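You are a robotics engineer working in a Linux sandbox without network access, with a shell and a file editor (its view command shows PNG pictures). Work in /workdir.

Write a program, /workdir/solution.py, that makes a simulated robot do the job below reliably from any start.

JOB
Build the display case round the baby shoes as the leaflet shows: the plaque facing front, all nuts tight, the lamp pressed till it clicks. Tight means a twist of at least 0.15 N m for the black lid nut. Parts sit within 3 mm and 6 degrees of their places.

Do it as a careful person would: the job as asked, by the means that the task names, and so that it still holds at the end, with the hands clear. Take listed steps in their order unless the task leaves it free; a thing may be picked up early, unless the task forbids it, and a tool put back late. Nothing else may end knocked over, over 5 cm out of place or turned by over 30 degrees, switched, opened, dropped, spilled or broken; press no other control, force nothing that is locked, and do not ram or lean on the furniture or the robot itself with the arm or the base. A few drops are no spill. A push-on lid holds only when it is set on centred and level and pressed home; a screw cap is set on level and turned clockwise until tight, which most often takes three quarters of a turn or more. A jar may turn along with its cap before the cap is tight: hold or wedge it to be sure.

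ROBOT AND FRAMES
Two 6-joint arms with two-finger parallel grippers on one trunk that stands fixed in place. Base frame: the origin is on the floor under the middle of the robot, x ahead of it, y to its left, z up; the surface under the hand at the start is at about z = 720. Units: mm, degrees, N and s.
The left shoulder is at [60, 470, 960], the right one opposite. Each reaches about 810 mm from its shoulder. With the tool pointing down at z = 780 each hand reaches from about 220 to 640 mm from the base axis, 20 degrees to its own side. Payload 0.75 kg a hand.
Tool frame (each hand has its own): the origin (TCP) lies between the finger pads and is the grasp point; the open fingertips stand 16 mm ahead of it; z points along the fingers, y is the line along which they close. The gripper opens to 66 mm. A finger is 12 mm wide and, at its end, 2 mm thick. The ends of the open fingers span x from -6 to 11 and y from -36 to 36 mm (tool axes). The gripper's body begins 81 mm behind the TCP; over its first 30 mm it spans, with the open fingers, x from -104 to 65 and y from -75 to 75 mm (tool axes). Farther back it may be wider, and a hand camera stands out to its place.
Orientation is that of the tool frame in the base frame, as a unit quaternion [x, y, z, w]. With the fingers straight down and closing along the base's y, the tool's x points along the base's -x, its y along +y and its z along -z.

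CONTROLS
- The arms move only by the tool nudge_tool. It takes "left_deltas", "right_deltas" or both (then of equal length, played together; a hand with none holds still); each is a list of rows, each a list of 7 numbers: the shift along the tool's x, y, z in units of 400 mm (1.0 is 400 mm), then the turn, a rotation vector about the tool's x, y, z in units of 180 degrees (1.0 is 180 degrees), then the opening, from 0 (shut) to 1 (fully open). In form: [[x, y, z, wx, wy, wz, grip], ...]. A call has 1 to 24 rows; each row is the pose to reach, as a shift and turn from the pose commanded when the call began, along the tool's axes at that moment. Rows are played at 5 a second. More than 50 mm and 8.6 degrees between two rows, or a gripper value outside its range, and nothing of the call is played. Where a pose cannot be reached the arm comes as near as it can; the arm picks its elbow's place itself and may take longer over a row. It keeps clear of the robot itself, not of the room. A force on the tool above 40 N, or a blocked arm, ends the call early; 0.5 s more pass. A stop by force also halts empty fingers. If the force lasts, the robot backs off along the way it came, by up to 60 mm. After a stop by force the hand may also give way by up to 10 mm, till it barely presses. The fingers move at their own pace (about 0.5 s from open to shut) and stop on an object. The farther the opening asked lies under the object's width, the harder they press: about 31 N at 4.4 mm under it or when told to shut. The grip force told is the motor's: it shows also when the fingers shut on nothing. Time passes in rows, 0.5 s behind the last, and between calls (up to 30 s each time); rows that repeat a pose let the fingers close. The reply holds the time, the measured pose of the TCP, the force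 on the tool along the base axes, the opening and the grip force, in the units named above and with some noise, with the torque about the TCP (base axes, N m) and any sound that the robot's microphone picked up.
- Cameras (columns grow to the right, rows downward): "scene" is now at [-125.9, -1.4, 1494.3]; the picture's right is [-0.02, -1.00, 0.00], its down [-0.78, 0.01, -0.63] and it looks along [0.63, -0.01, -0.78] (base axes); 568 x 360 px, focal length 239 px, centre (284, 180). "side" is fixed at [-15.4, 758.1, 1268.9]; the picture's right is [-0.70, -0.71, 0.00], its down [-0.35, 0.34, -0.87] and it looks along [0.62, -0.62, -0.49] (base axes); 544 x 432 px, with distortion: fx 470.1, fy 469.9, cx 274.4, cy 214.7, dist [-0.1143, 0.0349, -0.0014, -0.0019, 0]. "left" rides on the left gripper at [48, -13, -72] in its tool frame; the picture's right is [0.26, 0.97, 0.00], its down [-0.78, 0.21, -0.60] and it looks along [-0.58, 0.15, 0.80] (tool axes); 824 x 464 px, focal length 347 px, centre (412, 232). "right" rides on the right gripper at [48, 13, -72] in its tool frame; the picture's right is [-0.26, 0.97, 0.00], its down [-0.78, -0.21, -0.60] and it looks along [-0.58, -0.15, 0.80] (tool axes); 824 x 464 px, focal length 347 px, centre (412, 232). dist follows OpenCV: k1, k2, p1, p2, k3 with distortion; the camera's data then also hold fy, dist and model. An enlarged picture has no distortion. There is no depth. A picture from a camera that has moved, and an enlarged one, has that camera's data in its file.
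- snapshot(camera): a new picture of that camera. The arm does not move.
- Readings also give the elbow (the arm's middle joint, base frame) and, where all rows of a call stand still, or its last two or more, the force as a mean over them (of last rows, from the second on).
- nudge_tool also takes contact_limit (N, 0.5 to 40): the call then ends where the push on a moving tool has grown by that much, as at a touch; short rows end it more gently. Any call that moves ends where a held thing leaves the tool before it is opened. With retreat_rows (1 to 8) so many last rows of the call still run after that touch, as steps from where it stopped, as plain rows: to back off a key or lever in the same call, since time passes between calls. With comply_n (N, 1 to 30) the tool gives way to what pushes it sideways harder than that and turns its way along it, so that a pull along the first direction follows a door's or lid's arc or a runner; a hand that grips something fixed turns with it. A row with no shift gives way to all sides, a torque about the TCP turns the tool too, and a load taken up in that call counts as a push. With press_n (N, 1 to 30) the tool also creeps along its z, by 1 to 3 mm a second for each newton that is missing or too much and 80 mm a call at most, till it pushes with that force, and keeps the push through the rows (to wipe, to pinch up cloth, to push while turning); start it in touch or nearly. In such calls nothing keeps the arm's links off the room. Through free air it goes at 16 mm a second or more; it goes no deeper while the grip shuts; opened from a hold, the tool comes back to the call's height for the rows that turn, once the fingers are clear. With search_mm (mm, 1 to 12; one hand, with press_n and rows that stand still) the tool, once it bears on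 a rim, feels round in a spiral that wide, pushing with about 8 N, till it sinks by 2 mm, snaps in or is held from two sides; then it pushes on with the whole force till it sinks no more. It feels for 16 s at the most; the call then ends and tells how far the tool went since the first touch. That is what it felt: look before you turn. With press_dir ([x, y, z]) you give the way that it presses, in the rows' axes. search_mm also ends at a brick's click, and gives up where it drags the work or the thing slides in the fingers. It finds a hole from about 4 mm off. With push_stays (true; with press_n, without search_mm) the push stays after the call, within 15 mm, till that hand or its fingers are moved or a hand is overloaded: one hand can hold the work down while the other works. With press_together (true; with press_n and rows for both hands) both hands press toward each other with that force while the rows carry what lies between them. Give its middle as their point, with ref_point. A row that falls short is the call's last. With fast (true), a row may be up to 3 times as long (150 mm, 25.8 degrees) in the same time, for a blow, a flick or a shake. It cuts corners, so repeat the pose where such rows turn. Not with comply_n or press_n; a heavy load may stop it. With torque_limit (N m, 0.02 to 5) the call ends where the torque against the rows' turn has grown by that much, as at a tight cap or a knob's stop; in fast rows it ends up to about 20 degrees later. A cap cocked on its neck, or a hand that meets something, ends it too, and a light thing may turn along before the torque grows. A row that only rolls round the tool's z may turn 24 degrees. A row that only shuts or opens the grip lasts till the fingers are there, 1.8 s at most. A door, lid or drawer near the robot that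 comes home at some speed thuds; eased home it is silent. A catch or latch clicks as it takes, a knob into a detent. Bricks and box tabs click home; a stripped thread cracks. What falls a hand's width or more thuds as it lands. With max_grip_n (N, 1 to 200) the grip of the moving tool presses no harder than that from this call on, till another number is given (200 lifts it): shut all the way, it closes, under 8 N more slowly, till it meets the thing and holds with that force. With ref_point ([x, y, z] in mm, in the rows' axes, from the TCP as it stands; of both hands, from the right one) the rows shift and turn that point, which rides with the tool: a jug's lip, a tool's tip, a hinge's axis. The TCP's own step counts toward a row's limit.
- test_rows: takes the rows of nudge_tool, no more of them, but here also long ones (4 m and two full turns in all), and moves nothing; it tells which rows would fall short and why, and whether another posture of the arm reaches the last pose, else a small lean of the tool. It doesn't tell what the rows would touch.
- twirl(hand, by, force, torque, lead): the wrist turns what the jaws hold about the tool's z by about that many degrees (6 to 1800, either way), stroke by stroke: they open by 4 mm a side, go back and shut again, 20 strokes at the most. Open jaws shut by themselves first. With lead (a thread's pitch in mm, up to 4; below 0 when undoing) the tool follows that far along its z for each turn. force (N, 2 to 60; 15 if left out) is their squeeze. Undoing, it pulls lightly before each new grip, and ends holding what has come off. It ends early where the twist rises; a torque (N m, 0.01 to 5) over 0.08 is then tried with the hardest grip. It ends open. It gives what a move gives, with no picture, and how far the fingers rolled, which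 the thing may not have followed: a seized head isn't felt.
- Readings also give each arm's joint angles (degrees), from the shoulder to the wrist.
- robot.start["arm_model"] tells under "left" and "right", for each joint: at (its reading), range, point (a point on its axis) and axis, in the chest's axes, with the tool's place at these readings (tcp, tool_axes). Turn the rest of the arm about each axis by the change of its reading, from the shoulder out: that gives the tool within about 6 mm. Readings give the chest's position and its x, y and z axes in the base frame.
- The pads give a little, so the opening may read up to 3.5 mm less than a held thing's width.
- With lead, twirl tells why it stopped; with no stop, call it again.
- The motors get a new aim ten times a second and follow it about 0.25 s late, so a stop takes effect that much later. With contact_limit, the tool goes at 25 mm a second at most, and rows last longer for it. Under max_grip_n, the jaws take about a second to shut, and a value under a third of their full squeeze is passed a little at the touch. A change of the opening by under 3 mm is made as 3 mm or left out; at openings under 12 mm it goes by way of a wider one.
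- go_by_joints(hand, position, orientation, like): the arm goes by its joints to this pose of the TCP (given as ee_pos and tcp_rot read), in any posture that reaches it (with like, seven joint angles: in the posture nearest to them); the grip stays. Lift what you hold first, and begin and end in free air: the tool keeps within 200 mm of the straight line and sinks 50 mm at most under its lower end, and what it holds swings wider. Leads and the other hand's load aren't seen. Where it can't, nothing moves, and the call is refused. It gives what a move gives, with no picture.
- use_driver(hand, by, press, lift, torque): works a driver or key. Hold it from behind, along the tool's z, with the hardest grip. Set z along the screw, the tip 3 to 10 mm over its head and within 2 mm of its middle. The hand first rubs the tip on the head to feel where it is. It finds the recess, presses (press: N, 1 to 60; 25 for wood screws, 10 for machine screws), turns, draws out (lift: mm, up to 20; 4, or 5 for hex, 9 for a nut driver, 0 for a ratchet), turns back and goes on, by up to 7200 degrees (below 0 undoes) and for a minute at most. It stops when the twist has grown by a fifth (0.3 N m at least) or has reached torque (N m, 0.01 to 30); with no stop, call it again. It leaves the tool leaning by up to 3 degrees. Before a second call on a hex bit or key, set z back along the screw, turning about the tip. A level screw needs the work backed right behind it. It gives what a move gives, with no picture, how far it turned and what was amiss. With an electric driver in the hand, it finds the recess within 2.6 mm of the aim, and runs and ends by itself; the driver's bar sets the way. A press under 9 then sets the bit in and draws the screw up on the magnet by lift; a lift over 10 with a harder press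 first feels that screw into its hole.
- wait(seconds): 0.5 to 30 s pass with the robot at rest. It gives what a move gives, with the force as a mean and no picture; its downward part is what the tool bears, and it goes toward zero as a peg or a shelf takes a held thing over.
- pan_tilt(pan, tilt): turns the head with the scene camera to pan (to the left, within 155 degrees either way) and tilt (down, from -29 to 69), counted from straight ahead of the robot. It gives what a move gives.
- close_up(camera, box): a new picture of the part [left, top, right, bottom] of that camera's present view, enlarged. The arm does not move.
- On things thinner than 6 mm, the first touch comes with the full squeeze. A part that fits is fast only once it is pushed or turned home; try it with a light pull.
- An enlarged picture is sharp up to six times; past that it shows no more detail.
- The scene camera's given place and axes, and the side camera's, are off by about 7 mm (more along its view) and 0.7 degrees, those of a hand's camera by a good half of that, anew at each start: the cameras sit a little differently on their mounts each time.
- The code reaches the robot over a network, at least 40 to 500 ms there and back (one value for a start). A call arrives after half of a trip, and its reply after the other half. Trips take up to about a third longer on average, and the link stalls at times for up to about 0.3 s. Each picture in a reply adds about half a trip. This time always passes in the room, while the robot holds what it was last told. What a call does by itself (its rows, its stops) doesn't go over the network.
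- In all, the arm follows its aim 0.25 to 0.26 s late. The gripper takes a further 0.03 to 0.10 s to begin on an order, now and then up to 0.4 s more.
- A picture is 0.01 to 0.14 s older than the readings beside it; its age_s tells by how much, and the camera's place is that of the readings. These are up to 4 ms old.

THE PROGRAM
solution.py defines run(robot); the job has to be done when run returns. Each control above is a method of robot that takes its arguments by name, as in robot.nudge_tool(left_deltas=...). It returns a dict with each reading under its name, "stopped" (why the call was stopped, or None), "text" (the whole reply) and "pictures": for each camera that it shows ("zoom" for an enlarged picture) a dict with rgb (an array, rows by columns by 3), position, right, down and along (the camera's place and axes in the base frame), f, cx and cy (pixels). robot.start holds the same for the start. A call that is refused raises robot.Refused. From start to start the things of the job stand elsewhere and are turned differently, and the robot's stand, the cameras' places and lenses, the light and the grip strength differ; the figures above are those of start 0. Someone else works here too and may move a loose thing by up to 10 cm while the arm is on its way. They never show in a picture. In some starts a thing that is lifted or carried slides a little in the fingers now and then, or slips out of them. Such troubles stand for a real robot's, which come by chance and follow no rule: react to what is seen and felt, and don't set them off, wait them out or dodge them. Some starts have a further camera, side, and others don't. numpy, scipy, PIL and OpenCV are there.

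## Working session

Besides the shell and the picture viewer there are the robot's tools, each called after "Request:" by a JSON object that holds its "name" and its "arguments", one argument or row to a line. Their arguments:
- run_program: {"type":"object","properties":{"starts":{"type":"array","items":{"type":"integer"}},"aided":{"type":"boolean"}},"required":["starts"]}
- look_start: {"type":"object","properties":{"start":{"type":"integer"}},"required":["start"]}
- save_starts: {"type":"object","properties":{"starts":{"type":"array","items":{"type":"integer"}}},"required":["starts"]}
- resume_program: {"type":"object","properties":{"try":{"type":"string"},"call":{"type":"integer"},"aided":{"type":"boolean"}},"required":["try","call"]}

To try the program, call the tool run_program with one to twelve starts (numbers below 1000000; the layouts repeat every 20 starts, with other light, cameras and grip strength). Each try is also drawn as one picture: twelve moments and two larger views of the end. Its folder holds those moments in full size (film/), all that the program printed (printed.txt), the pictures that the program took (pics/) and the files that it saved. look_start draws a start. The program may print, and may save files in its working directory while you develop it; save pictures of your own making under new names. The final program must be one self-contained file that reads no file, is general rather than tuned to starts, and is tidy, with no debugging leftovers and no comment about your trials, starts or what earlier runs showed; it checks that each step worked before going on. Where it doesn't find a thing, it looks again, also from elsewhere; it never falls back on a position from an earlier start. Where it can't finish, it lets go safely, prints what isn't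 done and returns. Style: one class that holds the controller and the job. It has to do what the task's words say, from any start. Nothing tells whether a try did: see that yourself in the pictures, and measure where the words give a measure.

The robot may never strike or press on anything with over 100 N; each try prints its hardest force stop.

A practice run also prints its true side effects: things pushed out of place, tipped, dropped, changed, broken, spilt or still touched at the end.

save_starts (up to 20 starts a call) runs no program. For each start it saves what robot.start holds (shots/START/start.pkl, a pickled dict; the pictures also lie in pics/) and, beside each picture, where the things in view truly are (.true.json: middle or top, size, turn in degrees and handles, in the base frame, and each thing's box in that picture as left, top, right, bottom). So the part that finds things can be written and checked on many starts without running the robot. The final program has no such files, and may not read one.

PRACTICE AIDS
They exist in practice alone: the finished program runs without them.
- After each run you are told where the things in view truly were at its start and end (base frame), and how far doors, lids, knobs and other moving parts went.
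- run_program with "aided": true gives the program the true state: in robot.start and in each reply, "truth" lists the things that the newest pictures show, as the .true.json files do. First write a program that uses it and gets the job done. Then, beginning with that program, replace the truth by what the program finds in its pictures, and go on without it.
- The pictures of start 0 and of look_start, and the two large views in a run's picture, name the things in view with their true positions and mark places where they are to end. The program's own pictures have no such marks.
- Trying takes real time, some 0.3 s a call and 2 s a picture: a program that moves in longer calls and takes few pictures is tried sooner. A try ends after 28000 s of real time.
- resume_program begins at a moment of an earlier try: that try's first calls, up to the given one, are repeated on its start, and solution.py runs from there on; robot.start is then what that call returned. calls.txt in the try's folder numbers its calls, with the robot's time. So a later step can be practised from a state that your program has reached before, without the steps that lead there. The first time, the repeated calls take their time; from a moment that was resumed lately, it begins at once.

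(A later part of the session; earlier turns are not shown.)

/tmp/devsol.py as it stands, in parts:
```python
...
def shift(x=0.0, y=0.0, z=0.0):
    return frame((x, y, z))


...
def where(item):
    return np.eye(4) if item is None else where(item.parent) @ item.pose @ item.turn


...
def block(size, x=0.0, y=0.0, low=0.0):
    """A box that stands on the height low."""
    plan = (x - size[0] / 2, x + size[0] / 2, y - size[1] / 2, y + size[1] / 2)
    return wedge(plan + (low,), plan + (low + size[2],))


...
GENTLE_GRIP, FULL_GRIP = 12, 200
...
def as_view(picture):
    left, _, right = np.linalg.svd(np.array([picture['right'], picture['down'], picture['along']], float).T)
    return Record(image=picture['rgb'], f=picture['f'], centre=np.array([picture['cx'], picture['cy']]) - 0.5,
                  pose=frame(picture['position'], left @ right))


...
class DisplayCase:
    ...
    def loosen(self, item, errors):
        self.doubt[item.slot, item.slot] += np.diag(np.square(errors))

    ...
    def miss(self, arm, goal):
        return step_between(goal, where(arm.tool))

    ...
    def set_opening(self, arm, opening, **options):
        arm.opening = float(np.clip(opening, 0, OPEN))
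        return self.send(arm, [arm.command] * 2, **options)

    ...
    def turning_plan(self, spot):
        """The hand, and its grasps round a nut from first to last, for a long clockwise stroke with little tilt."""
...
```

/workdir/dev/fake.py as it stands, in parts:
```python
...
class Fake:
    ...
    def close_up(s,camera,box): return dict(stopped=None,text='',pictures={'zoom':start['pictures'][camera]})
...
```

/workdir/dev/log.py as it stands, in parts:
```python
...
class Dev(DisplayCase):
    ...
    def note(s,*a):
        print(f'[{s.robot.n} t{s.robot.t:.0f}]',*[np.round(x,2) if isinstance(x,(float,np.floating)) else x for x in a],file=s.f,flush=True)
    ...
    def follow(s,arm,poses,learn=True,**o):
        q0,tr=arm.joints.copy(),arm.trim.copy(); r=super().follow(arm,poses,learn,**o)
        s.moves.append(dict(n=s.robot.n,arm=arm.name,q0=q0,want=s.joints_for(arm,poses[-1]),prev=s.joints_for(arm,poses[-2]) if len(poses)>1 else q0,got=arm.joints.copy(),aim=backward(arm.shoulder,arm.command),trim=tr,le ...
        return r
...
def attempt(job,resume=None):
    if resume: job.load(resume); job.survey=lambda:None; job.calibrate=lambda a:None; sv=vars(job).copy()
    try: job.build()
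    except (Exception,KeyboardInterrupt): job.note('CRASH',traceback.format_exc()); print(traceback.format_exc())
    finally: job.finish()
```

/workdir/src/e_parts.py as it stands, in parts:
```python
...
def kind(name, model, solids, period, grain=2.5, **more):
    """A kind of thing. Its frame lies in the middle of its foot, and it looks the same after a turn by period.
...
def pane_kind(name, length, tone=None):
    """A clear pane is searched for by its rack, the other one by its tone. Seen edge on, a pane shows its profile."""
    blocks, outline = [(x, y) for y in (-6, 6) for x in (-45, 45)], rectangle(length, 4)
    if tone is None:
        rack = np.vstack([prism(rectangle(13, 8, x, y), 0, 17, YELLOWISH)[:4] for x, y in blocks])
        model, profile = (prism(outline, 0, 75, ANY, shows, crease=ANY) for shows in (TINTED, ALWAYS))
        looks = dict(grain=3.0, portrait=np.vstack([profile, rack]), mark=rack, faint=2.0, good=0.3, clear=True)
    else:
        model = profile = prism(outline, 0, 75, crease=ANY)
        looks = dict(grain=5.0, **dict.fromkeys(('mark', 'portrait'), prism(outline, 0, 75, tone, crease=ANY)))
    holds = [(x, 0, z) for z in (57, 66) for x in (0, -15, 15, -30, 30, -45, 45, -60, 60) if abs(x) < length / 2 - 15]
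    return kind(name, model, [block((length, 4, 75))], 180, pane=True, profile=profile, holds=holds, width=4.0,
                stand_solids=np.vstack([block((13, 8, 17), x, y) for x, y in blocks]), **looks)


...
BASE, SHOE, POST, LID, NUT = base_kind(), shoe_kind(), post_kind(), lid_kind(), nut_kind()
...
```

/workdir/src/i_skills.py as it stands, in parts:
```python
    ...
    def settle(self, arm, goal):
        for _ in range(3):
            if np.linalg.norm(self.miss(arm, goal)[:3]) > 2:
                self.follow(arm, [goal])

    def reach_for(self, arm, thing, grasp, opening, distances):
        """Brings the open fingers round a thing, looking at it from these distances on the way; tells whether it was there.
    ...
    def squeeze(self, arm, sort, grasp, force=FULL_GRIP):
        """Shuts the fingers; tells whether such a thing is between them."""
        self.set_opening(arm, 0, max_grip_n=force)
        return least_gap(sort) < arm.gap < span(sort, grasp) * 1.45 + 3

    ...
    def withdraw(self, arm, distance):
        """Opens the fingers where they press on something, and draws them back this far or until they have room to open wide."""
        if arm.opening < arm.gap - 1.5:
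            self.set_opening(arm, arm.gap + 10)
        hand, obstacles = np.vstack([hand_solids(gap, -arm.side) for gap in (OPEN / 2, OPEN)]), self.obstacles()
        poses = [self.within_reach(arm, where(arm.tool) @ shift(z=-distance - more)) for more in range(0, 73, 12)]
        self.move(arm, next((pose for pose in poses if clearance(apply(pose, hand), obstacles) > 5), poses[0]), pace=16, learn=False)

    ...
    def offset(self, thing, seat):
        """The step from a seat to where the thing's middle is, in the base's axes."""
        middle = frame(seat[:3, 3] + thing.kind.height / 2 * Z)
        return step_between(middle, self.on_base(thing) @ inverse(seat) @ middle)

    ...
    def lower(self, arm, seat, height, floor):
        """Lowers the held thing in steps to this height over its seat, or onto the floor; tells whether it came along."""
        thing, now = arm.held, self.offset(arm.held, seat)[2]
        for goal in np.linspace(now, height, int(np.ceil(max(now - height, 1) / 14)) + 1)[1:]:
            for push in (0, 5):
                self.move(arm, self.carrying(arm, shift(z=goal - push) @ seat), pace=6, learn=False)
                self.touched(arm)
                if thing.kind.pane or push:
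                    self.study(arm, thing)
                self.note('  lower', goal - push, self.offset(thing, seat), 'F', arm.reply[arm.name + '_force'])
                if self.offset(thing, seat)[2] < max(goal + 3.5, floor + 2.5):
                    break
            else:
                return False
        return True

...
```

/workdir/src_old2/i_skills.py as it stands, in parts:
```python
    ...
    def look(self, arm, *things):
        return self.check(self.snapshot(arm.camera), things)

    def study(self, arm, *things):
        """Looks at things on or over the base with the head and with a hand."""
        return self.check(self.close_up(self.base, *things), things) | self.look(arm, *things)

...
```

View /tmp/a.jpg

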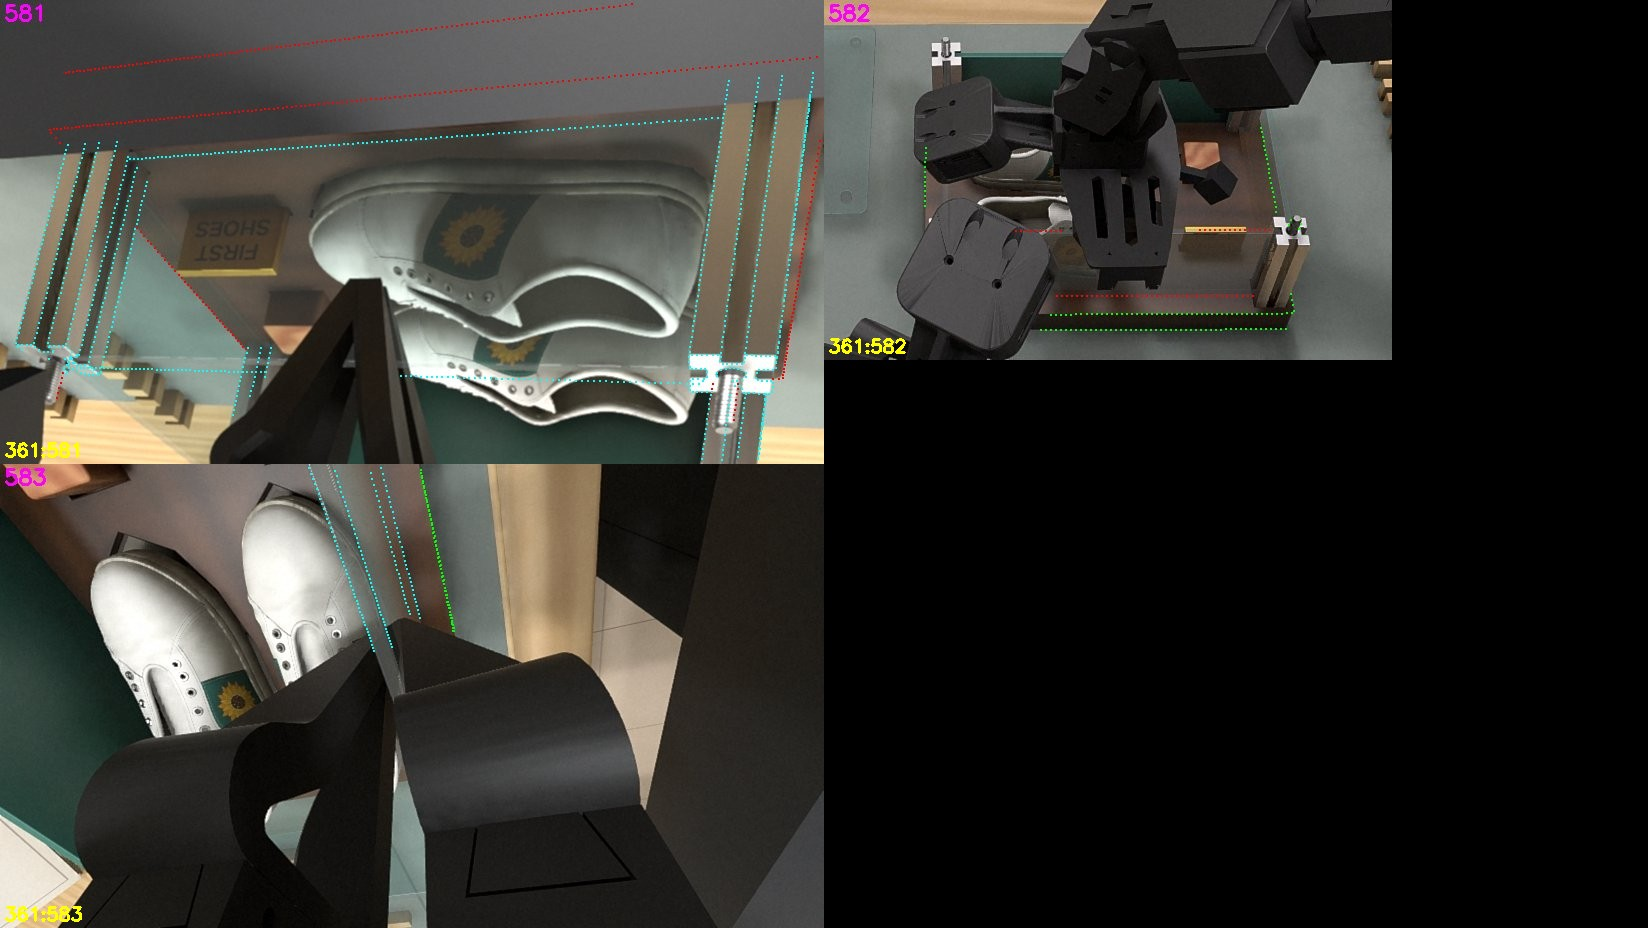

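View /tmp/b.jpg

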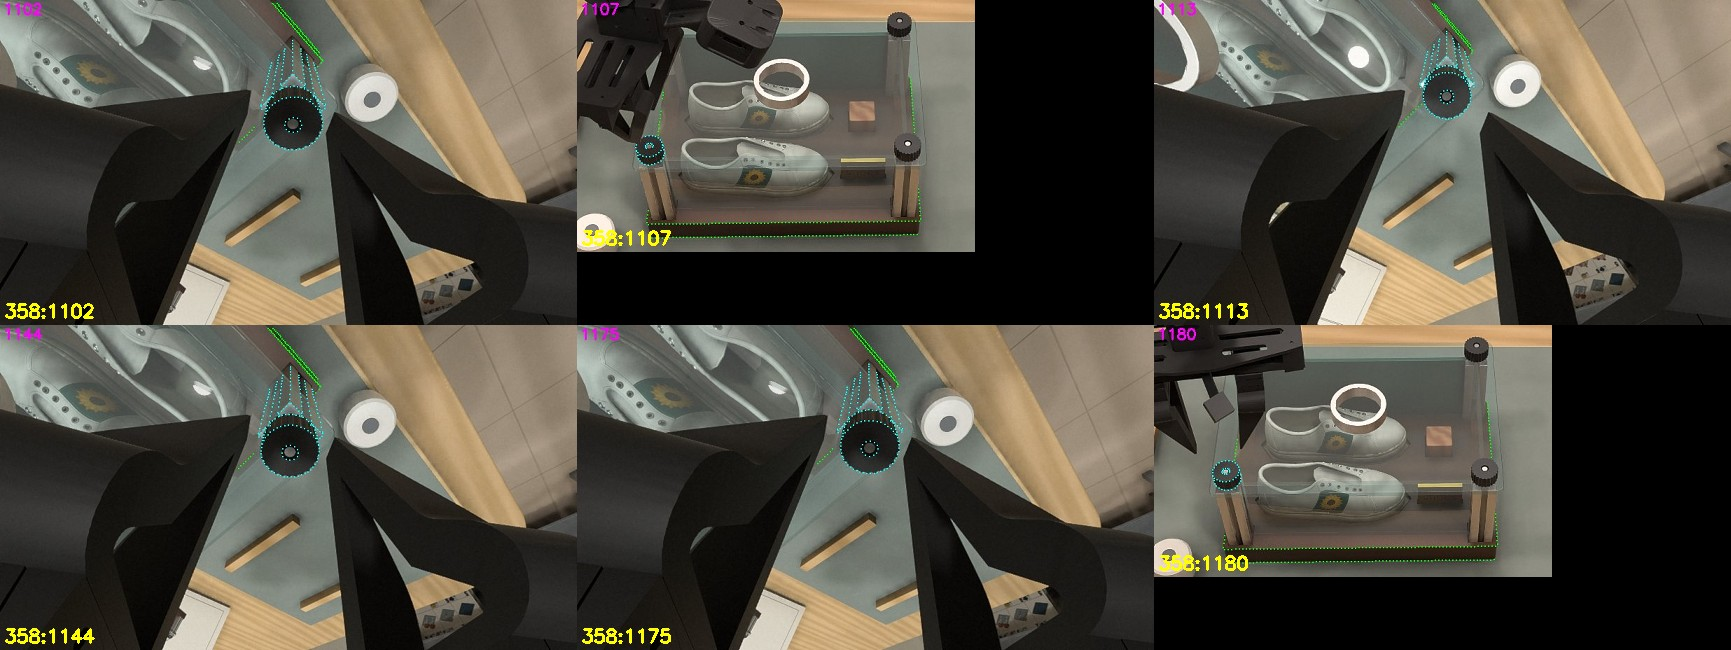

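```bash
cd /workdir && python3 - <<'E'
p='src/i_skills.py'; s=open(p).read()
old="if self.offset(thing, seat)[2] < max(goal + 3.5, floor + 2.5):"
assert old in s; s=s.replace(old,"if self.offset(thing, seat)[2] < max(goal + 3.5, floor + (4.5 if thing.kind.pane else 2.5)):")
open(p,'w').write(s)
p='src/e_parts.py'; s=open(p).read()
old="holds=holds, width=4.0,\n                stand_solids=np.vstack([block((13, 8, 17)"
assert old in s; s=s.replace(old,"holds=holds, width=4.0, snug=4.5,\n                stand_solids=np.vstack([block((13, 8, 17)")
open(p,'w').write(s)
E
cat > dev/r5.py <<'E'
class Exp(Dev):
    focus=None
    def snapshot(s,camera,box=None):
        reply = s.robot.snapshot(camera=camera.name) if box is None else s.robot.close_up(camera=camera.name, box=box)
        view = as_view(reply['pictures'][camera.name if box is None else 'zoom']); view.camera=camera; view.n=s.robot.n
        if s.focus is not None and box is None:
            nuts=[t for t in reply.get('truth') or [] if 'nut' in t['name']]
            if nuts:
                t=min(nuts,key=lambda t:np.linalg.norm(np.array(t['centre'])-where(s.focus)[:3,3]))
                s.note('  TRUTH',{k:v for k,v in t.items() if k not in('name','box','size')})
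        return view
    def tighten(s,spot):
        s.focus=spot.thing
        super().tighten(spot)
        nut,plan=spot.thing,s.turning_plan(spot); arm,grasps,opening=plan.arm,plan.grasps,NUT.width+12
        s.reach_for(arm,nut,grasps[0],opening,(45,25)); at=0
        for name,first,dz,dx,rows,limit in [('same',0,0,0,4,1),('a2',2,0,0,4,1),('a5',5,0,0,4,1),('a9',9,0,0,4,1),('deep',0,-2,0,4,1),('high',0,2,0,4,1),('x+',0,0,2,4,1),('x-',0,0,-2,4,1),
                                           ('long',0,0,0,8,1),('lim.3',0,0,0,6,.3),('same',0,0,0,4,1),('lim.2',0,0,0,6,.2),('same',0,0,0,4,1)]:
            if first+rows>len(grasps): continue
            def poses(): return where(nut)@shift(z=dz)@grasps@shift(dx)
            s.follow(arm,list(poses()[np.linspace(at,first,abs(at-first)+1).astype(int)]))
            s.look(arm,nut); s.settle(arm,poses()[first])
            s.squeeze(arm,NUT,grasps[0],GENTLE_GRIP); g0=arm.reply[arm.name+'_grip_force']; t0=arm.reply[arm.name+'_torque'][2]
            r=s.follow(arm,list(poses()[first+1:first+rows]),learn=False,max_grip_n=200,torque_limit=limit); at=first+rows-1
            s.note('  EXP',name,'twist',r[arm.name+'_torque'][2],'before',t0,'grip',g0,r[arm.name+'_grip_force'],'gap',arm.gap,'F',r[arm.name+'_force'],'miss',s.miss(arm,poses()[at]),(r['stopped'] or '')[:18])
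            s.loosen(s.base,[0.2,0.2,0,0,0,0.15]); s.set_opening(arm,opening)
            if r['stopped']:
                s.withdraw(arm,40); s.reach_for(arm,nut,grasps[0],opening,(45,25)); at=0
        s.withdraw(arm,40); s.study(arm,nut); s.focus=None
def run(robot):
    j=Exp(robot)
    for st in j.steps:
        for p in st: p.done=p.kind not in (POST,LID,NUT) or (p.kind is NUT and p is st[2])
    attempt(j)
E
python3 build.py dev/log.py dev/r5.py && timeout 400 python3 dev/fake.py 0 0 8
```

```text
2157 lines
[710 t884]   EXP same twist 0.3 before 0 grip 0 0 gap 21.5 F [0, 0, 0] miss [ 0.  0.  0. -0.  0.  0.] 
[715 t890]    CALL nudge_tool {'max_grip_n': 200, 'torque_limit': 0.2} stopped the torque grew 
[715 t890]   EXP lim.2 twist 0 before 0 grip 0 0 gap 21.5 F [0, 0, 0] miss [ 0.  0.  0. -0.  0. -0.] the torque grew
[721 t898]    CALL nudge_tool {} stopped None heard: snap
[723 t900]    CALL nudge_tool {} stopped None heard: snap
[728 t904]    CALL nudge_tool {'max_grip_n': 200, 'torque_limit': 1} stopped None heard: snap
[728 t904]   EXP same twist 0.3 before 0 grip 0 0 gap 21.5 F [0, 0, 0] miss [ 0.  0.  0. -0.  0.  0.] 
[734 t912] END cpu 16.36
The display case is built.
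```

Request:
{"name": "run_program", "arguments": {
  "starts": [358,362,334,336,327],
  "aided": true
}}

```text
start 358: the program ran to its end; ended at 1153 s after 806 calls; force stops 0; side effects: none; picture: runs/032_start358/film.png
truly, at the start (base frame, mm): baby shoe middle [453.0, -185.0, 754.0], turned -90.0 degrees; baby shoe middle [375.0, -185.0, 754.0], turned -90.0 degrees; cedar cube middle [510.0, -334.0, 742.0], turned 21.0 degrees; brass plaque middle [448.0, -315.0, 746.0], turned -90.0 degrees; grooved corner post middle [595.0, 140.0, 771.0], turned -90.0 degrees; grooved corner post middle [595.0, 80.0, 771.0], turned -90.0 degrees; grooved corner post middle [595.0, 20.0, 771.0], turned -90.0 degrees; grooved corner post middle [595.0, -40.0, 771.0], turned -90.0 degrees; green back panel middle [618.0, -220.0, 768.0], turned -90.0 degrees; long clear pane middle [583.0, -220.0, 768.0], turned -90.0 degrees; short clear pane middle [548.0, -220.0, 768.0], turned -90.0 degrees; short clear pane middle [513.0, -220.0, 768.0], turned -90.0 degrees; clear case lid middle [528.0, 330.0, 751.0], turned -90.0 degrees; black lid nut middle [367.0, 459.0, 736.0], turned 21.0 degrees; black lid nut middle [383.0, 398.0, 736.0], turned 100.0 degrees; black lid nut middle [365.0, 352.0, 736.0], turned 19.0 degrees
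truly, at the end (base frame, mm): baby shoe middle [453.0, -185.0, 754.0], turned -90.0 degrees; baby shoe middle [375.0, -185.0, 754.0], turned -90.0 degrees; cedar cube middle [510.0, -334.0, 742.0], turned 21.0 degrees; brass plaque middle [448.0, -315.0, 746.0], turned -90.0 degrees; grooved corner post middle [513.0, 160.0, 788.0], turned -179.0 degrees; grooved corner post middle [376.0, -53.0, 788.0], turned -179.0 degrees; grooved corner post middle [373.0, 157.0, 788.0], turned -90.0 degrees; grooved corner post middle [516.0, -50.0, 788.0], turned 1.0 degrees; green back panel middle [618.0, -220.0, 768.0], turned -90.0 degrees; long clear pane middle [583.0, -220.0, 768.0], turned -90.0 degrees; short clear pane middle [548.0, -220.0, 768.0], turned -90.0 degrees; short clear pane middle [513.0, -220.0, 768.0], turned -90.0 degrees; clear case lid middle [444.0, 54.0, 837.0], turned -89.0 degrees; black lid nut middle [373.0, 157.0, 839.0], turned -48.0 degrees; black lid nut middle [516.0, -51.0, 839.0], turned -121.0 degrees; black lid nut middle [365.0, 352.0, 736.0], turned 19.0 degrees
The display case is built.

start 362: the program ran to its end; ended at 1584 s after 1154 calls; force stops 0; side effects: none; picture: runs/032_start362/film.png
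truly, at the start (base frame, mm): baby shoe middle [403.0, -135.0, 754.0], turned -90.0 degrees; baby shoe middle [325.0, -135.0, 754.0], turned -90.0 degrees; cedar cube middle [512.0, -348.0, 732.0], turned -161.0 degrees; brass plaque middle [398.0, -265.0, 746.0], turned -90.0 degrees; grooved corner post middle [545.0, 190.0, 771.0], turned -90.0 degrees; grooved corner post middle [545.0, 130.0, 771.0], turned -90.0 degrees; grooved corner post middle [545.0, 70.0, 771.0], turned -90.0 degrees; grooved corner post middle [545.0, 10.0, 771.0], turned -90.0 degrees; green back panel middle [568.0, -170.0, 768.0], turned -90.0 degrees; long clear pane middle [533.0, -170.0, 768.0], turned -90.0 degrees; short clear pane middle [498.0, -170.0, 768.0], turned -90.0 degrees; short clear pane middle [463.0, -170.0, 768.0], turned -90.0 degrees; clear case lid middle [478.0, 380.0, 751.0], turned -90.0 degrees; black lid nut middle [312.0, 496.0, 736.0], turned -107.0 degrees; black lid nut middle [328.0, 439.0, 736.0], turned -90.0 degrees; black lid nut middle [328.0, 386.0, 736.0], turned -90.0 degrees
truly, at the end (base frame, mm): baby shoe middle [403.0, -135.0, 754.0], turned -90.0 degrees; baby shoe middle [325.0, -135.0, 754.0], turned -90.0 degrees; cedar cube middle [512.0, -348.0, 732.0], turned -161.0 degrees; brass plaque middle [398.0, -265.0, 746.0], turned -90.0 degrees; grooved corner post middle [468.0, -1.0, 788.0], turned -89.0 degrees; grooved corner post middle [465.0, 209.0, 788.0], turned 91.0 degrees; grooved corner post middle [328.0, -3.0, 788.0], turned -89.0 degrees; grooved corner post middle [324.0, 207.0, 788.0], turned 91.0 degrees; green back panel middle [568.0, -170.0, 768.0], turned -90.0 degrees; long clear pane middle [533.0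, -170.0, 768.0], turned -90.0 degrees; short clear pane middle [498.0, -170.0, 768.0], turned -90.0 degrees; short clear pane middle [463.0, -170.0, 768.0], turned -90.0 degrees; clear case lid middle [397.0, 103.0, 837.0], turned -89.0 degrees; black lid nut middle [312.0, 496.0, 736.0], turned -107.0 degrees; black lid nut middle [325.0, 207.0, 839.0], turned -139.0 degrees; black lid nut middle [465.0, 209.0, 839.0], turned -132.0 degrees
Setback: the lid does not go in.
The display case is built.

start 334: the program ran to its end; ended at 1432 s after 913 calls; force stops 0; side effects: none; picture: runs/032_start334/film.png
truly, at the start (base frame, mm): baby shoe middle [403.0, -335.0, 754.0], turned -90.0 degrees; baby shoe middle [325.0, -335.0, 754.0], turned -90.0 degrees; cedar cube middle [361.0, -462.0, 742.0], turned 31.0 degrees; brass plaque middle [398.0, -465.0, 746.0], turned -90.0 degrees; grooved corner post middle [545.0, -10.0, 771.0], turned -90.0 degrees; grooved corner post middle [545.0, -70.0, 771.0], turned -90.0 degrees; grooved corner post middle [545.0, -130.0, 771.0], turned -90.0 degrees; grooved corner post middle [545.0, -190.0, 771.0], turned -90.0 degrees; green back panel middle [568.0, -370.0, 768.0], turned -90.0 degrees; long clear pane middle [533.0, -370.0, 768.0], turned -90.0 degrees; short clear pane middle [498.0, -370.0, 768.0], turned -90.0 degrees; short clear pane middle [463.0, -370.0, 768.0], turned -90.0 degrees; clear case lid middle [478.0, 180.0, 751.0], turned -90.0 degrees; black lid nut middle [328.0, 292.0, 736.0], turned -90.0 degrees; black lid nut middle [328.0, 239.0, 736.0], turned -90.0 degrees; black lid nut middle [328.0, 186.0, 736.0], turned -90.0 degrees
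truly, at the end (base frame, mm): baby shoe middle [403.0, -335.0, 754.0], turned -90.0 degrees; baby shoe middle [325.0, -335.0, 754.0], turned -90.0 degrees; cedar cube middle [361.0, -462.0, 742.0], turned 31.0 degrees; brass plaque middle [398.0, -465.0, 746.0], turned -90.0 degrees; grooved corner post middle [332.0, 13.0, 788.0], turned -94.0 degrees; grooved corner post middle [318.0, -197.0, 788.0], turned 177.0 degrees; grooved corner post middle [472.0, 3.0, 788.0], turned -94.0 degrees; grooved corner post middle [458.0, -206.0, 788.0], turned -94.0 degrees; green back panel middle [568.0, -370.0, 768.0], turned -90.0 degrees; long clear pane middle [533.0, -370.0, 768.0], turned -90.0 degrees; short clear pane middle [498.0, -370.0, 768.0], turned -90.0 degrees; short clear pane middle [463.0, -370.0, 768.0], turned -90.0 degrees; clear case lid middle [395.0, -97.0, 837.0], turned -94.0 degrees; black lid nut middle [332.0, 13.0, 839.0], turned -168.0 degrees; black lid nut middle [472.0, 3.0, 839.0], turned 26.0 degrees; black lid nut middle [328.0, 186.0, 736.0], turned -90.0 degrees
The display case is built.

start 336: the program ran to its end; ended at 1459 s after 836 calls; force stops 0; side effects: none; picture: runs/032_start336/film.png
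truly, at the start (base frame, mm): baby shoe middle [403.0, -335.0, 754.0], turned -90.0 degrees; baby shoe middle [325.0, -335.0, 754.0], turned -90.0 degrees; cedar cube middle [329.0, -506.0, 742.0], turned 45.0 degrees; brass plaque middle [398.0, -465.0, 746.0], turned -90.0 degrees; grooved corner post middle [545.0, -10.0, 771.0], turned -90.0 degrees; grooved corner post middle [545.0, -70.0, 771.0], turned -90.0 degrees; grooved corner post middle [545.0, -130.0, 771.0], turned -90.0 degrees; grooved corner post middle [545.0, -190.0, 771.0], turned -90.0 degrees; green back panel middle [568.0, -370.0, 768.0], turned -90.0 degrees; long clear pane middle [533.0, -370.0, 768.0], turned -90.0 degrees; short clear pane middle [498.0, -370.0, 768.0], turned -90.0 degrees; short clear pane middle [463.0, -370.0, 768.0], turned -90.0 degrees; clear case lid middle [478.0, 180.0, 751.0], turned -90.0 degrees; black lid nut middle [328.0, 292.0, 736.0], turned -90.0 degrees; black lid nut middle [328.0, 239.0, 736.0], turned -90.0 degrees; black lid nut middle [328.0, 186.0, 736.0], turned -90.0 degrees
truly, at the end (base frame, mm): baby shoe middle [403.0, -335.0, 754.0], turned -90.0 degrees; baby shoe middle [325.0, -335.0, 754.0], turned -90.0 degrees; cedar cube middle [329.0, -506.0, 742.0], turned 45.0 degrees; brass plaque middle [398.0, -465.0, 746.0], turned -90.0 degrees; grooved corner post middle [329.0, 6.0, 788.0], turned -93.0 degrees; grooved corner post middle [320.0, -203.0, 788.0], turned 87.0 degrees; grooved corner post middle [469.0, -1.0, 788.0], turned -93.0 degrees; grooved corner post middle [459.0, -210.0, 788.0], turned -92.0 degrees; green back panel middle [568.0, -370.0, 768.0], turned -90.0 degrees; long clear pane middle [533.0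, -370.0, 768.0], turned -90.0 degrees; short clear pane middle [498.0, -370.0, 768.0], turned -90.0 degrees; short clear pane middle [463.0, -370.0, 768.0], turned -90.0 degrees; clear case lid middle [395.0, -103.0, 837.0], turned -93.0 degrees; black lid nut middle [469.0, 0.0, 839.0], turned 15.0 degrees; black lid nut middle [328.0, 239.0, 736.0], turned -90.0 degrees; black lid nut middle [329.0, 6.0, 839.0], turned -134.0 degrees
Setback: the right arm was stopped on its way: out of reach.
The display case is built.

start 327: the program ran to its end; ended at 1177 s after 801 calls; force stops 0; side effects: none; picture: runs/032_start327/film.png
truly, at the start (base frame, mm): baby shoe middle [353.0, -185.0, 754.0], turned -90.0 degrees; baby shoe middle [275.0, -185.0, 754.0], turned -90.0 degrees; cedar cube middle [290.0, -386.0, 736.0], turned 158.0 degrees; brass plaque middle [348.0, -315.0, 746.0], turned -90.0 degrees; grooved corner post middle [495.0, 140.0, 771.0], turned -90.0 degrees; grooved corner post middle [495.0, 80.0, 771.0], turned -90.0 degrees; grooved corner post middle [495.0, 20.0, 771.0], turned -90.0 degrees; grooved corner post middle [495.0, -40.0, 771.0], turned -90.0 degrees; green back panel middle [518.0, -220.0, 768.0], turned -90.0 degrees; long clear pane middle [483.0, -220.0, 768.0], turned -90.0 degrees; short clear pane middle [448.0, -220.0, 768.0], turned -90.0 degrees; short clear pane middle [413.0, -220.0, 768.0], turned -90.0 degrees; clear case lid middle [428.0, 330.0, 751.0], turned -90.0 degrees; black lid nut middle [288.0, 454.0, 736.0], turned 76.0 degrees; black lid nut middle [278.0, 389.0, 736.0], turned -90.0 degrees; black lid nut middle [276.0, 349.0, 736.0], turned 57.0 degrees
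truly, at the end (base frame, mm): baby shoe middle [353.0, -185.0, 754.0], turned -90.0 degrees; baby shoe middle [275.0, -185.0, 754.0], turned -90.0 degrees; cedar cube middle [291.0, -386.0, 736.0], turned 160.0 degrees; brass plaque middle [348.0, -315.0, 746.0], turned -90.0 degrees; grooved corner post middle [412.0, 159.0, 788.0], turned -90.0 degrees; grooved corner post middle [273.0, -51.0, 788.0], turned -180.0 degrees; grooved corner post middle [272.0, 159.0, 788.0], turned 90.0 degrees; grooved corner post middle [413.0, -51.0, 788.0], turned -90.0 degrees; green back panel middle [518.0, -220.0, 768.0], turned -90.0 degrees; long clear pane middle [483.0, -220.0, 768.0], turned -90.0 degrees; short clear pane middle [448.0, -220.0, 768.0], turned -90.0 degrees; short clear pane middle [413.0, -220.0, 768.0], turned -90.0 degrees; clear case lid middle [343.0, 54.0, 837.0], turned -90.0 degrees; black lid nut middle [288.0, 454.0, 736.0], turned 76.0 degrees; black lid nut middle [272.0, 159.0, 839.0], turned -178.0 degrees; black lid nut middle [413.0, -51.0, 839.0], turned 155.0 degrees
The display case is built.
```

```bash
cd /workdir; grep -E "TURN|stroke|TRUTH|EXP" runs/032_start358/log.txt | cut -c1-210 | head -70
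```

```text
[242 t312] TURN right tilt -25.0 rows 17
[246 t324]   TRUTH {'centre': [518.0, -55.0, 843.0], 'yaw': -95.0, 'tilt': 0, 'foot_top_z': [837.0, 848.0]}
[248 t325]   TRUTH {'centre': [518.0, -55.0, 843.0], 'yaw': -95.0, 'tilt': 0, 'foot_top_z': [837.0, 848.0]}
[252 t333]   stroke 127.59 0.0 z [ 0.2 -0.1  3.6 -0.   0.   0. ] gap 21.0 [-7.3, -8.2, 3.4] [0.02, 0.09, 0.08] None
[255 t338]   TRUTH {'centre': [518.0, -55.0, 843.0], 'yaw': 137.0, 'tilt': 0, 'foot_top_z': [837.0, 848.0]}
[257 t344]   stroke 127.73 127.59 z [ 0.3 -0.   3.3 -0.  -0.  -0. ] gap 20.0 [-6.2, -10.4, 3.1] [0.0, -0.05, 0.04] None
[260 t349]   TRUTH {'centre': [518.0, -55.0, 842.0], 'yaw': 12.0, 'tilt': 0, 'foot_top_z': [837.0, 848.0]}
[262 t356]   stroke 127.76 255.32 z [ 0.3 -0.   3.  -0.  -0.   0. ] gap 20.8 [-6.7, -8.9, 0.0] [0.14, -0.04, 0.07] None
[265 t361]   TRUTH {'centre': [518.0, -55.0, 842.0], 'yaw': -116.0, 'tilt': 0, 'foot_top_z': [836.0, 847.0]}
[267 t367]   stroke 127.83 383.08 z [ 0.3 -0.   2.6 -0.  -0.   0. ] gap 20.2 [-6.4, -8.1, 0.6] [0.09, 0.0, 0.04] None
[270 t372]   TRUTH {'centre': [519.0, -55.0, 842.0], 'yaw': 120.0, 'tilt': 0, 'foot_top_z': [836.0, 847.0]}
[272 t378]   stroke 127.61 510.91 z [ 0.2 -0.   2.3 -0.  -0.   0. ] gap 20.8 [-5.0, -6.4, 0.9] [0.11, -0.03, 0.08] None
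[275 t384]   TRUTH {'centre': [518.0, -55.0, 841.0], 'yaw': -9.0, 'tilt': 0, 'foot_top_z': [836.0, 847.0]}
[277 t390]   stroke 127.98 638.52 z [ 0.2 -0.   1.9 -0.  -0.  -0. ] gap 20.2 [-6.3, -7.6, 0.4] [0.09, 0.04, 0.06] None
[280 t395]   TRUTH {'centre': [519.0, -55.0, 841.0], 'yaw': -133.0, 'tilt': 0, 'foot_top_z': [835.0, 846.0]}
[282 t401]   stroke 127.21 766.5 z [ 0.2 -0.   1.6 -0.  -0.   0. ] gap 20.8 [-6.2, -8.7, 0.0] [0.12, 0.0, 0.08] None
[285 t406]   TRUTH {'centre': [519.0, -55.0, 840.0], 'yaw': 99.0, 'tilt': 0, 'foot_top_z': [835.0, 846.0]}
[287 t412]   stroke 127.87 893.71 z [ 0.2 -0.1  1.1 -0.   0.   0. ] gap 20.2 [-6.9, -8.8, 0.5] [0.18, -0.02, 0.04] None
[290 t417]   TRUTH {'centre': [519.0, -55.0, 840.0], 'yaw': -25.0, 'tilt': 0, 'foot_top_z': [835.0, 846.0]}
[292 t423]   stroke 127.84 1021.58 z [ 0.3 -0.   0.9 -0.  -0.  -0. ] gap 20.8 [-6.6, -9.2, 0.5] [0.13, -0.05, 0.05] None
[295 t428]   TRUTH {'centre': [519.0, -55.0, 840.0], 'yaw': -155.0, 'tilt': 0, 'foot_top_z': [834.0, 845.0]}
[297 t434]   stroke 128.17 1149.42 z [ 0.2 -0.1  0.5 -0.  -0.  -0. ] gap 20.2 [-6.8, -9.2, -0.7] [0.09, -0.12, 0.06] None
[300 t439]   TRUTH {'centre': [519.0, -55.0, 839.0], 'yaw': 82.0, 'tilt': 0, 'foot_top_z': [834.0, 845.0]}
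[302 t445]   stroke 128.13 1277.59 z [ 0.2 -0.1  0.1 -0.   0.  -0. ] gap 20.8 [-7.8, -11.2, -0.1] [0.11, -0.1, 0.07] None
[305 t450]   TRUTH {'centre': [519.0, -55.0, 839.0], 'yaw': -47.0, 'tilt': 0, 'foot_top_z': [834.0, 845.0]}
[307 t456]   stroke 83.85 1405.73 z [ 0.2 -0.  -0.3 -0.   0.  -0. ] gap 20.5 [-0.1, -1.1, 3.7] [-0.03, 0.06, -0.04] stopped in row 12 (right hand): the torque grew by the amount asked; the commanded pose is now
[311 t458]   TRUTH {'centre': [519.0, -55.0, 839.0], 'yaw': -118.0, 'tilt': 0, 'foot_top_z': [833.0, 844.0]}
[314 t463]   TRUTH {'centre': [519.0, -55.0, 839.0], 'yaw': -118.0, 'tilt': 0, 'foot_top_z': [833.0, 844.0]}
[316 t464]   TRUTH {'centre': [519.0, -55.0, 839.0], 'yaw': -118.0, 'tilt': 0, 'foot_top_z': [833.0, 844.0]}
[323 t472]   stroke 21.85 1489.57 z [ 0.2 -0.  -0.4  0.  -0.  -0. ] gap 21.0 [10.3, 7.2, -2.5] [-0.01, 0.04, 0.27] None
[326 t474]   TRUTH {'centre': [519.0, -55.0, 839.0], 'yaw': -119.0, 'tilt': 0, 'foot_top_z': [833.0, 844.0]}
[329 t478]   stroke 22.09 1519.57 z [ 0.2 -0.1 -0.4 -0.   0.   0. ] gap 21.0 [9.6, 5.9, 0.4] [-0.04, 0.09, 0.3] None
[333 t481]   TRUTH {'centre': [520.0, -55.0, 839.0], 'yaw': -119.0, 'tilt': 0, 'foot_top_z': [833.0, 844.0]}
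[335 t483]   TRUTH {'centre': [520.0, -55.0, 839.0], 'yaw': -119.0, 'tilt': 0, 'foot_top_z': [833.0, 844.0]}
[337 t484]   TRUTH {'centre': [520.0, -55.0, 839.0], 'yaw': -119.0, 'tilt': 0, 'foot_top_z': [833.0, 844.0]}
[342 t488]   TRUTH {'centre': [520.0, -55.0, 839.0], 'yaw': -119.0, 'tilt': 0, 'foot_top_z': [833.0, 844.0]}
[346 t493]   EXP same twist 0.27 before -0.08 grip 10.9 29.3 gap 20.8 F [9.3, 8.3, 0.0] miss [ 0.   2.1  1.7 -0.3  0.2 -0.9] 
[349 t495]   TRUTH {'centre': [518.0, -56.0, 839.0], 'yaw': -119.0, 'tilt': 0, 'foot_top_z': [833.0, 844.0]}
[354 t500]   EXP a2 twist 0.04 before 0.13 grip 12.2 28.3 gap 20.2 F [9.6, 6.8, -0.4] miss [-3.4  0.  -2.3 -0.1 -0.9 -0.1] 
[357 t502]   TRUTH {'centre': [518.0, -56.0, 839.0], 'yaw': -119.0, 'tilt': 0, 'foot_top_z': [833.0, 844.0]}
[361 t507]   EXP a5 twist 0.27 before -0.09 grip 9.8 29.6 gap 21.0 F [8.9, 7.0, 0.3] miss [ 1.1 -0.   0.3  0.2 -0.  -0.4] 
[364 t509]   TRUTH {'centre': [517.0, -57.0, 839.0], 'yaw': -120.0, 'tilt': 0, 'foot_top_z': [833.0, 844.0]}
[367 t513]   EXP a9 twist 0.35 before 0.04 grip 9.4 27.9 gap 20.5 F [-6.5, -7.3, 0.2] miss [ 0.4 -0.6 -0.1  0.   0.2 -0.6] 
[370 t517]   TRUTH {'centre': [517.0, -57.0, 839.0], 'yaw': -120.0, 'tilt': 0, 'foot_top_z': [833.0, 844.0]}
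[373 t521]   EXP deep twist 0.34 before -0.11 grip 12.0 29.8 gap 20.8 F [9.7, 6.5, 0.3] miss [ 0.6  0.6  0.9 -0.4  0.  -1. ] 
[376 t524]   TRUTH {'centre': [517.0, -57.0, 839.0], 'yaw': -121.0, 'tilt': 0, 'foot_top_z': [833.0, 844.0]}
[379 t528]   EXP high twist 0.26 before -0.04 grip 11.2 29.0 gap 20.8 F [9.3, 6.6, -0.2] miss [ 1.7  0.2 -1.5 -0.1 -0.  -0.9] 
[382 t530]   TRUTH {'centre': [516.0, -57.0, 839.0], 'yaw': -121.0, 'tilt': 0, 'foot_top_z': [833.0, 844.0]}
[384 t533]   EXP x+ twist 0.28 before 0.08 grip 11.5 29.7 gap 20.8 F [10.0, 7.0, -2.0] miss [-0.3  0.2  0.2  0.2  0.1 -0.7] 
[387 t536]   TRUTH {'centre': [517.0, -57.0, 839.0], 'yaw': -121.0, 'tilt': 0, 'foot_top_z': [833.0, 844.0]}
[389 t539]   EXP x- twist 0.28 before -0.08 grip 9.6 28.4 gap 20.8 F [9.5, 6.1, -1.3] miss [ 1.2  0.  -1.7  0.1  0.2 -0.8] 
[392 t541]   TRUTH {'centre': [517.0, -57.0, 839.0], 'yaw': -121.0, 'tilt': 0, 'foot_top_z': [833.0, 844.0]}
[394 t545]   EXP long twist 0.36 before 0.05 grip 11.9 27.9 gap 20.2 F [5.0, 3.0, -3.2] miss [-0.7 -0.3 -1.2 -0.2  0.  -0.8] 
[397 t549]   TRUTH {'centre': [517.0, -57.0, 839.0], 'yaw': -121.0, 'tilt': 0, 'foot_top_z': [833.0, 844.0]}
[399 t553]   EXP lim.3 twist 0.14 before -0.02 grip 11.5 28.7 gap 20.5 F [8.4, 5.2, -2.1] miss [ 0.7 -0.1 -0.3 -0.1  0.1 -0.4] 
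[402 t556]   TRUTH {'centre': [517.0, -57.0, 839.0], 'yaw': -122.0, 'tilt': 0, 'foot_top_z': [833.0, 844.0]}
[404 t560]   EXP same twist 0.34 before -0.02 grip 11.4 28.9 gap 20.8 F [9.5, 6.3, -1.8] miss [-0.9  0.1 -0.4 -0.1  0.1 -1. ] 
[407 t562]   TRUTH {'centre': [517.0, -57.0, 839.0], 'yaw': -122.0, 'tilt': 0, 'foot_top_z': [833.0, 844.0]}
[409 t565]   EXP lim.2 twist -0.07 before 0.01 grip 10.2 26.8 gap 20.2 F [-6.3, -5.7, 0.1] miss [  1.3  -0.3  -0.1  -9.4   0.5 -20.9] stopped in row 3 (
[414 t570]   TRUTH {'centre': [517.0, -58.0, 839.0], 'yaw': -122.0, 'tilt': 0, 'foot_top_z': [833.0, 844.0]}
[416 t572]   TRUTH {'centre': [517.0, -58.0, 839.0], 'yaw': -122.0, 'tilt': 0, 'foot_top_z': [833.0, 844.0]}
[421 t575]   TRUTH {'centre': [517.0, -58.0, 839.0], 'yaw': -122.0, 'tilt': 0, 'foot_top_z': [833.0, 844.0]}
[424 t579]   EXP same twist 0.33 before -0.03 grip 10.3 28.5 gap 20.8 F [8.7, 5.2, 1.4] miss [-1.8 -0.   1.3 -0.2 -0.3 -0.7] 
[428 t582]   TRUTH {'centre': [517.0, -58.0, 839.0], 'yaw': -122.0, 'tilt': 0, 'foot_top_z': [833.0, 844.0]}
[454 t610] TURN left tilt -0.0 rows 20
[456 t614]   TRUTH {'centre': [517.0, -58.0, 839.0], 'yaw': -122.0, 'tilt': 0, 'foot_top_z': [833.0, 844.0]}
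[458 t615]   TRUTH {'centre': [517.0, -58.0, 839.0], 'yaw': -122.0, 'tilt': 0, 'foot_top_z': [833.0, 844.0]}
[462 t625]   stroke 149.71 0.0 z [ 0.1 -0.   4.   0.  -0.   0. ] gap 20.8 [2.5, -2.5, 1.4] [-0.04, 0.01, 0.1] None
[465 t631]   TRUTH {'centre': [517.0, -57.0, 839.0], 'yaw': -122.0, 'tilt': 0, 'foot_top_z': [833.0, 844.0]}
[468 t640]   stroke 150.08 149.71 z [ 0.  -0.   3.5 -0.  -0.   0. ] gap 20.2 [7.0, -7.1, 2.2] [0.1, 0.2, 0.05] None
```

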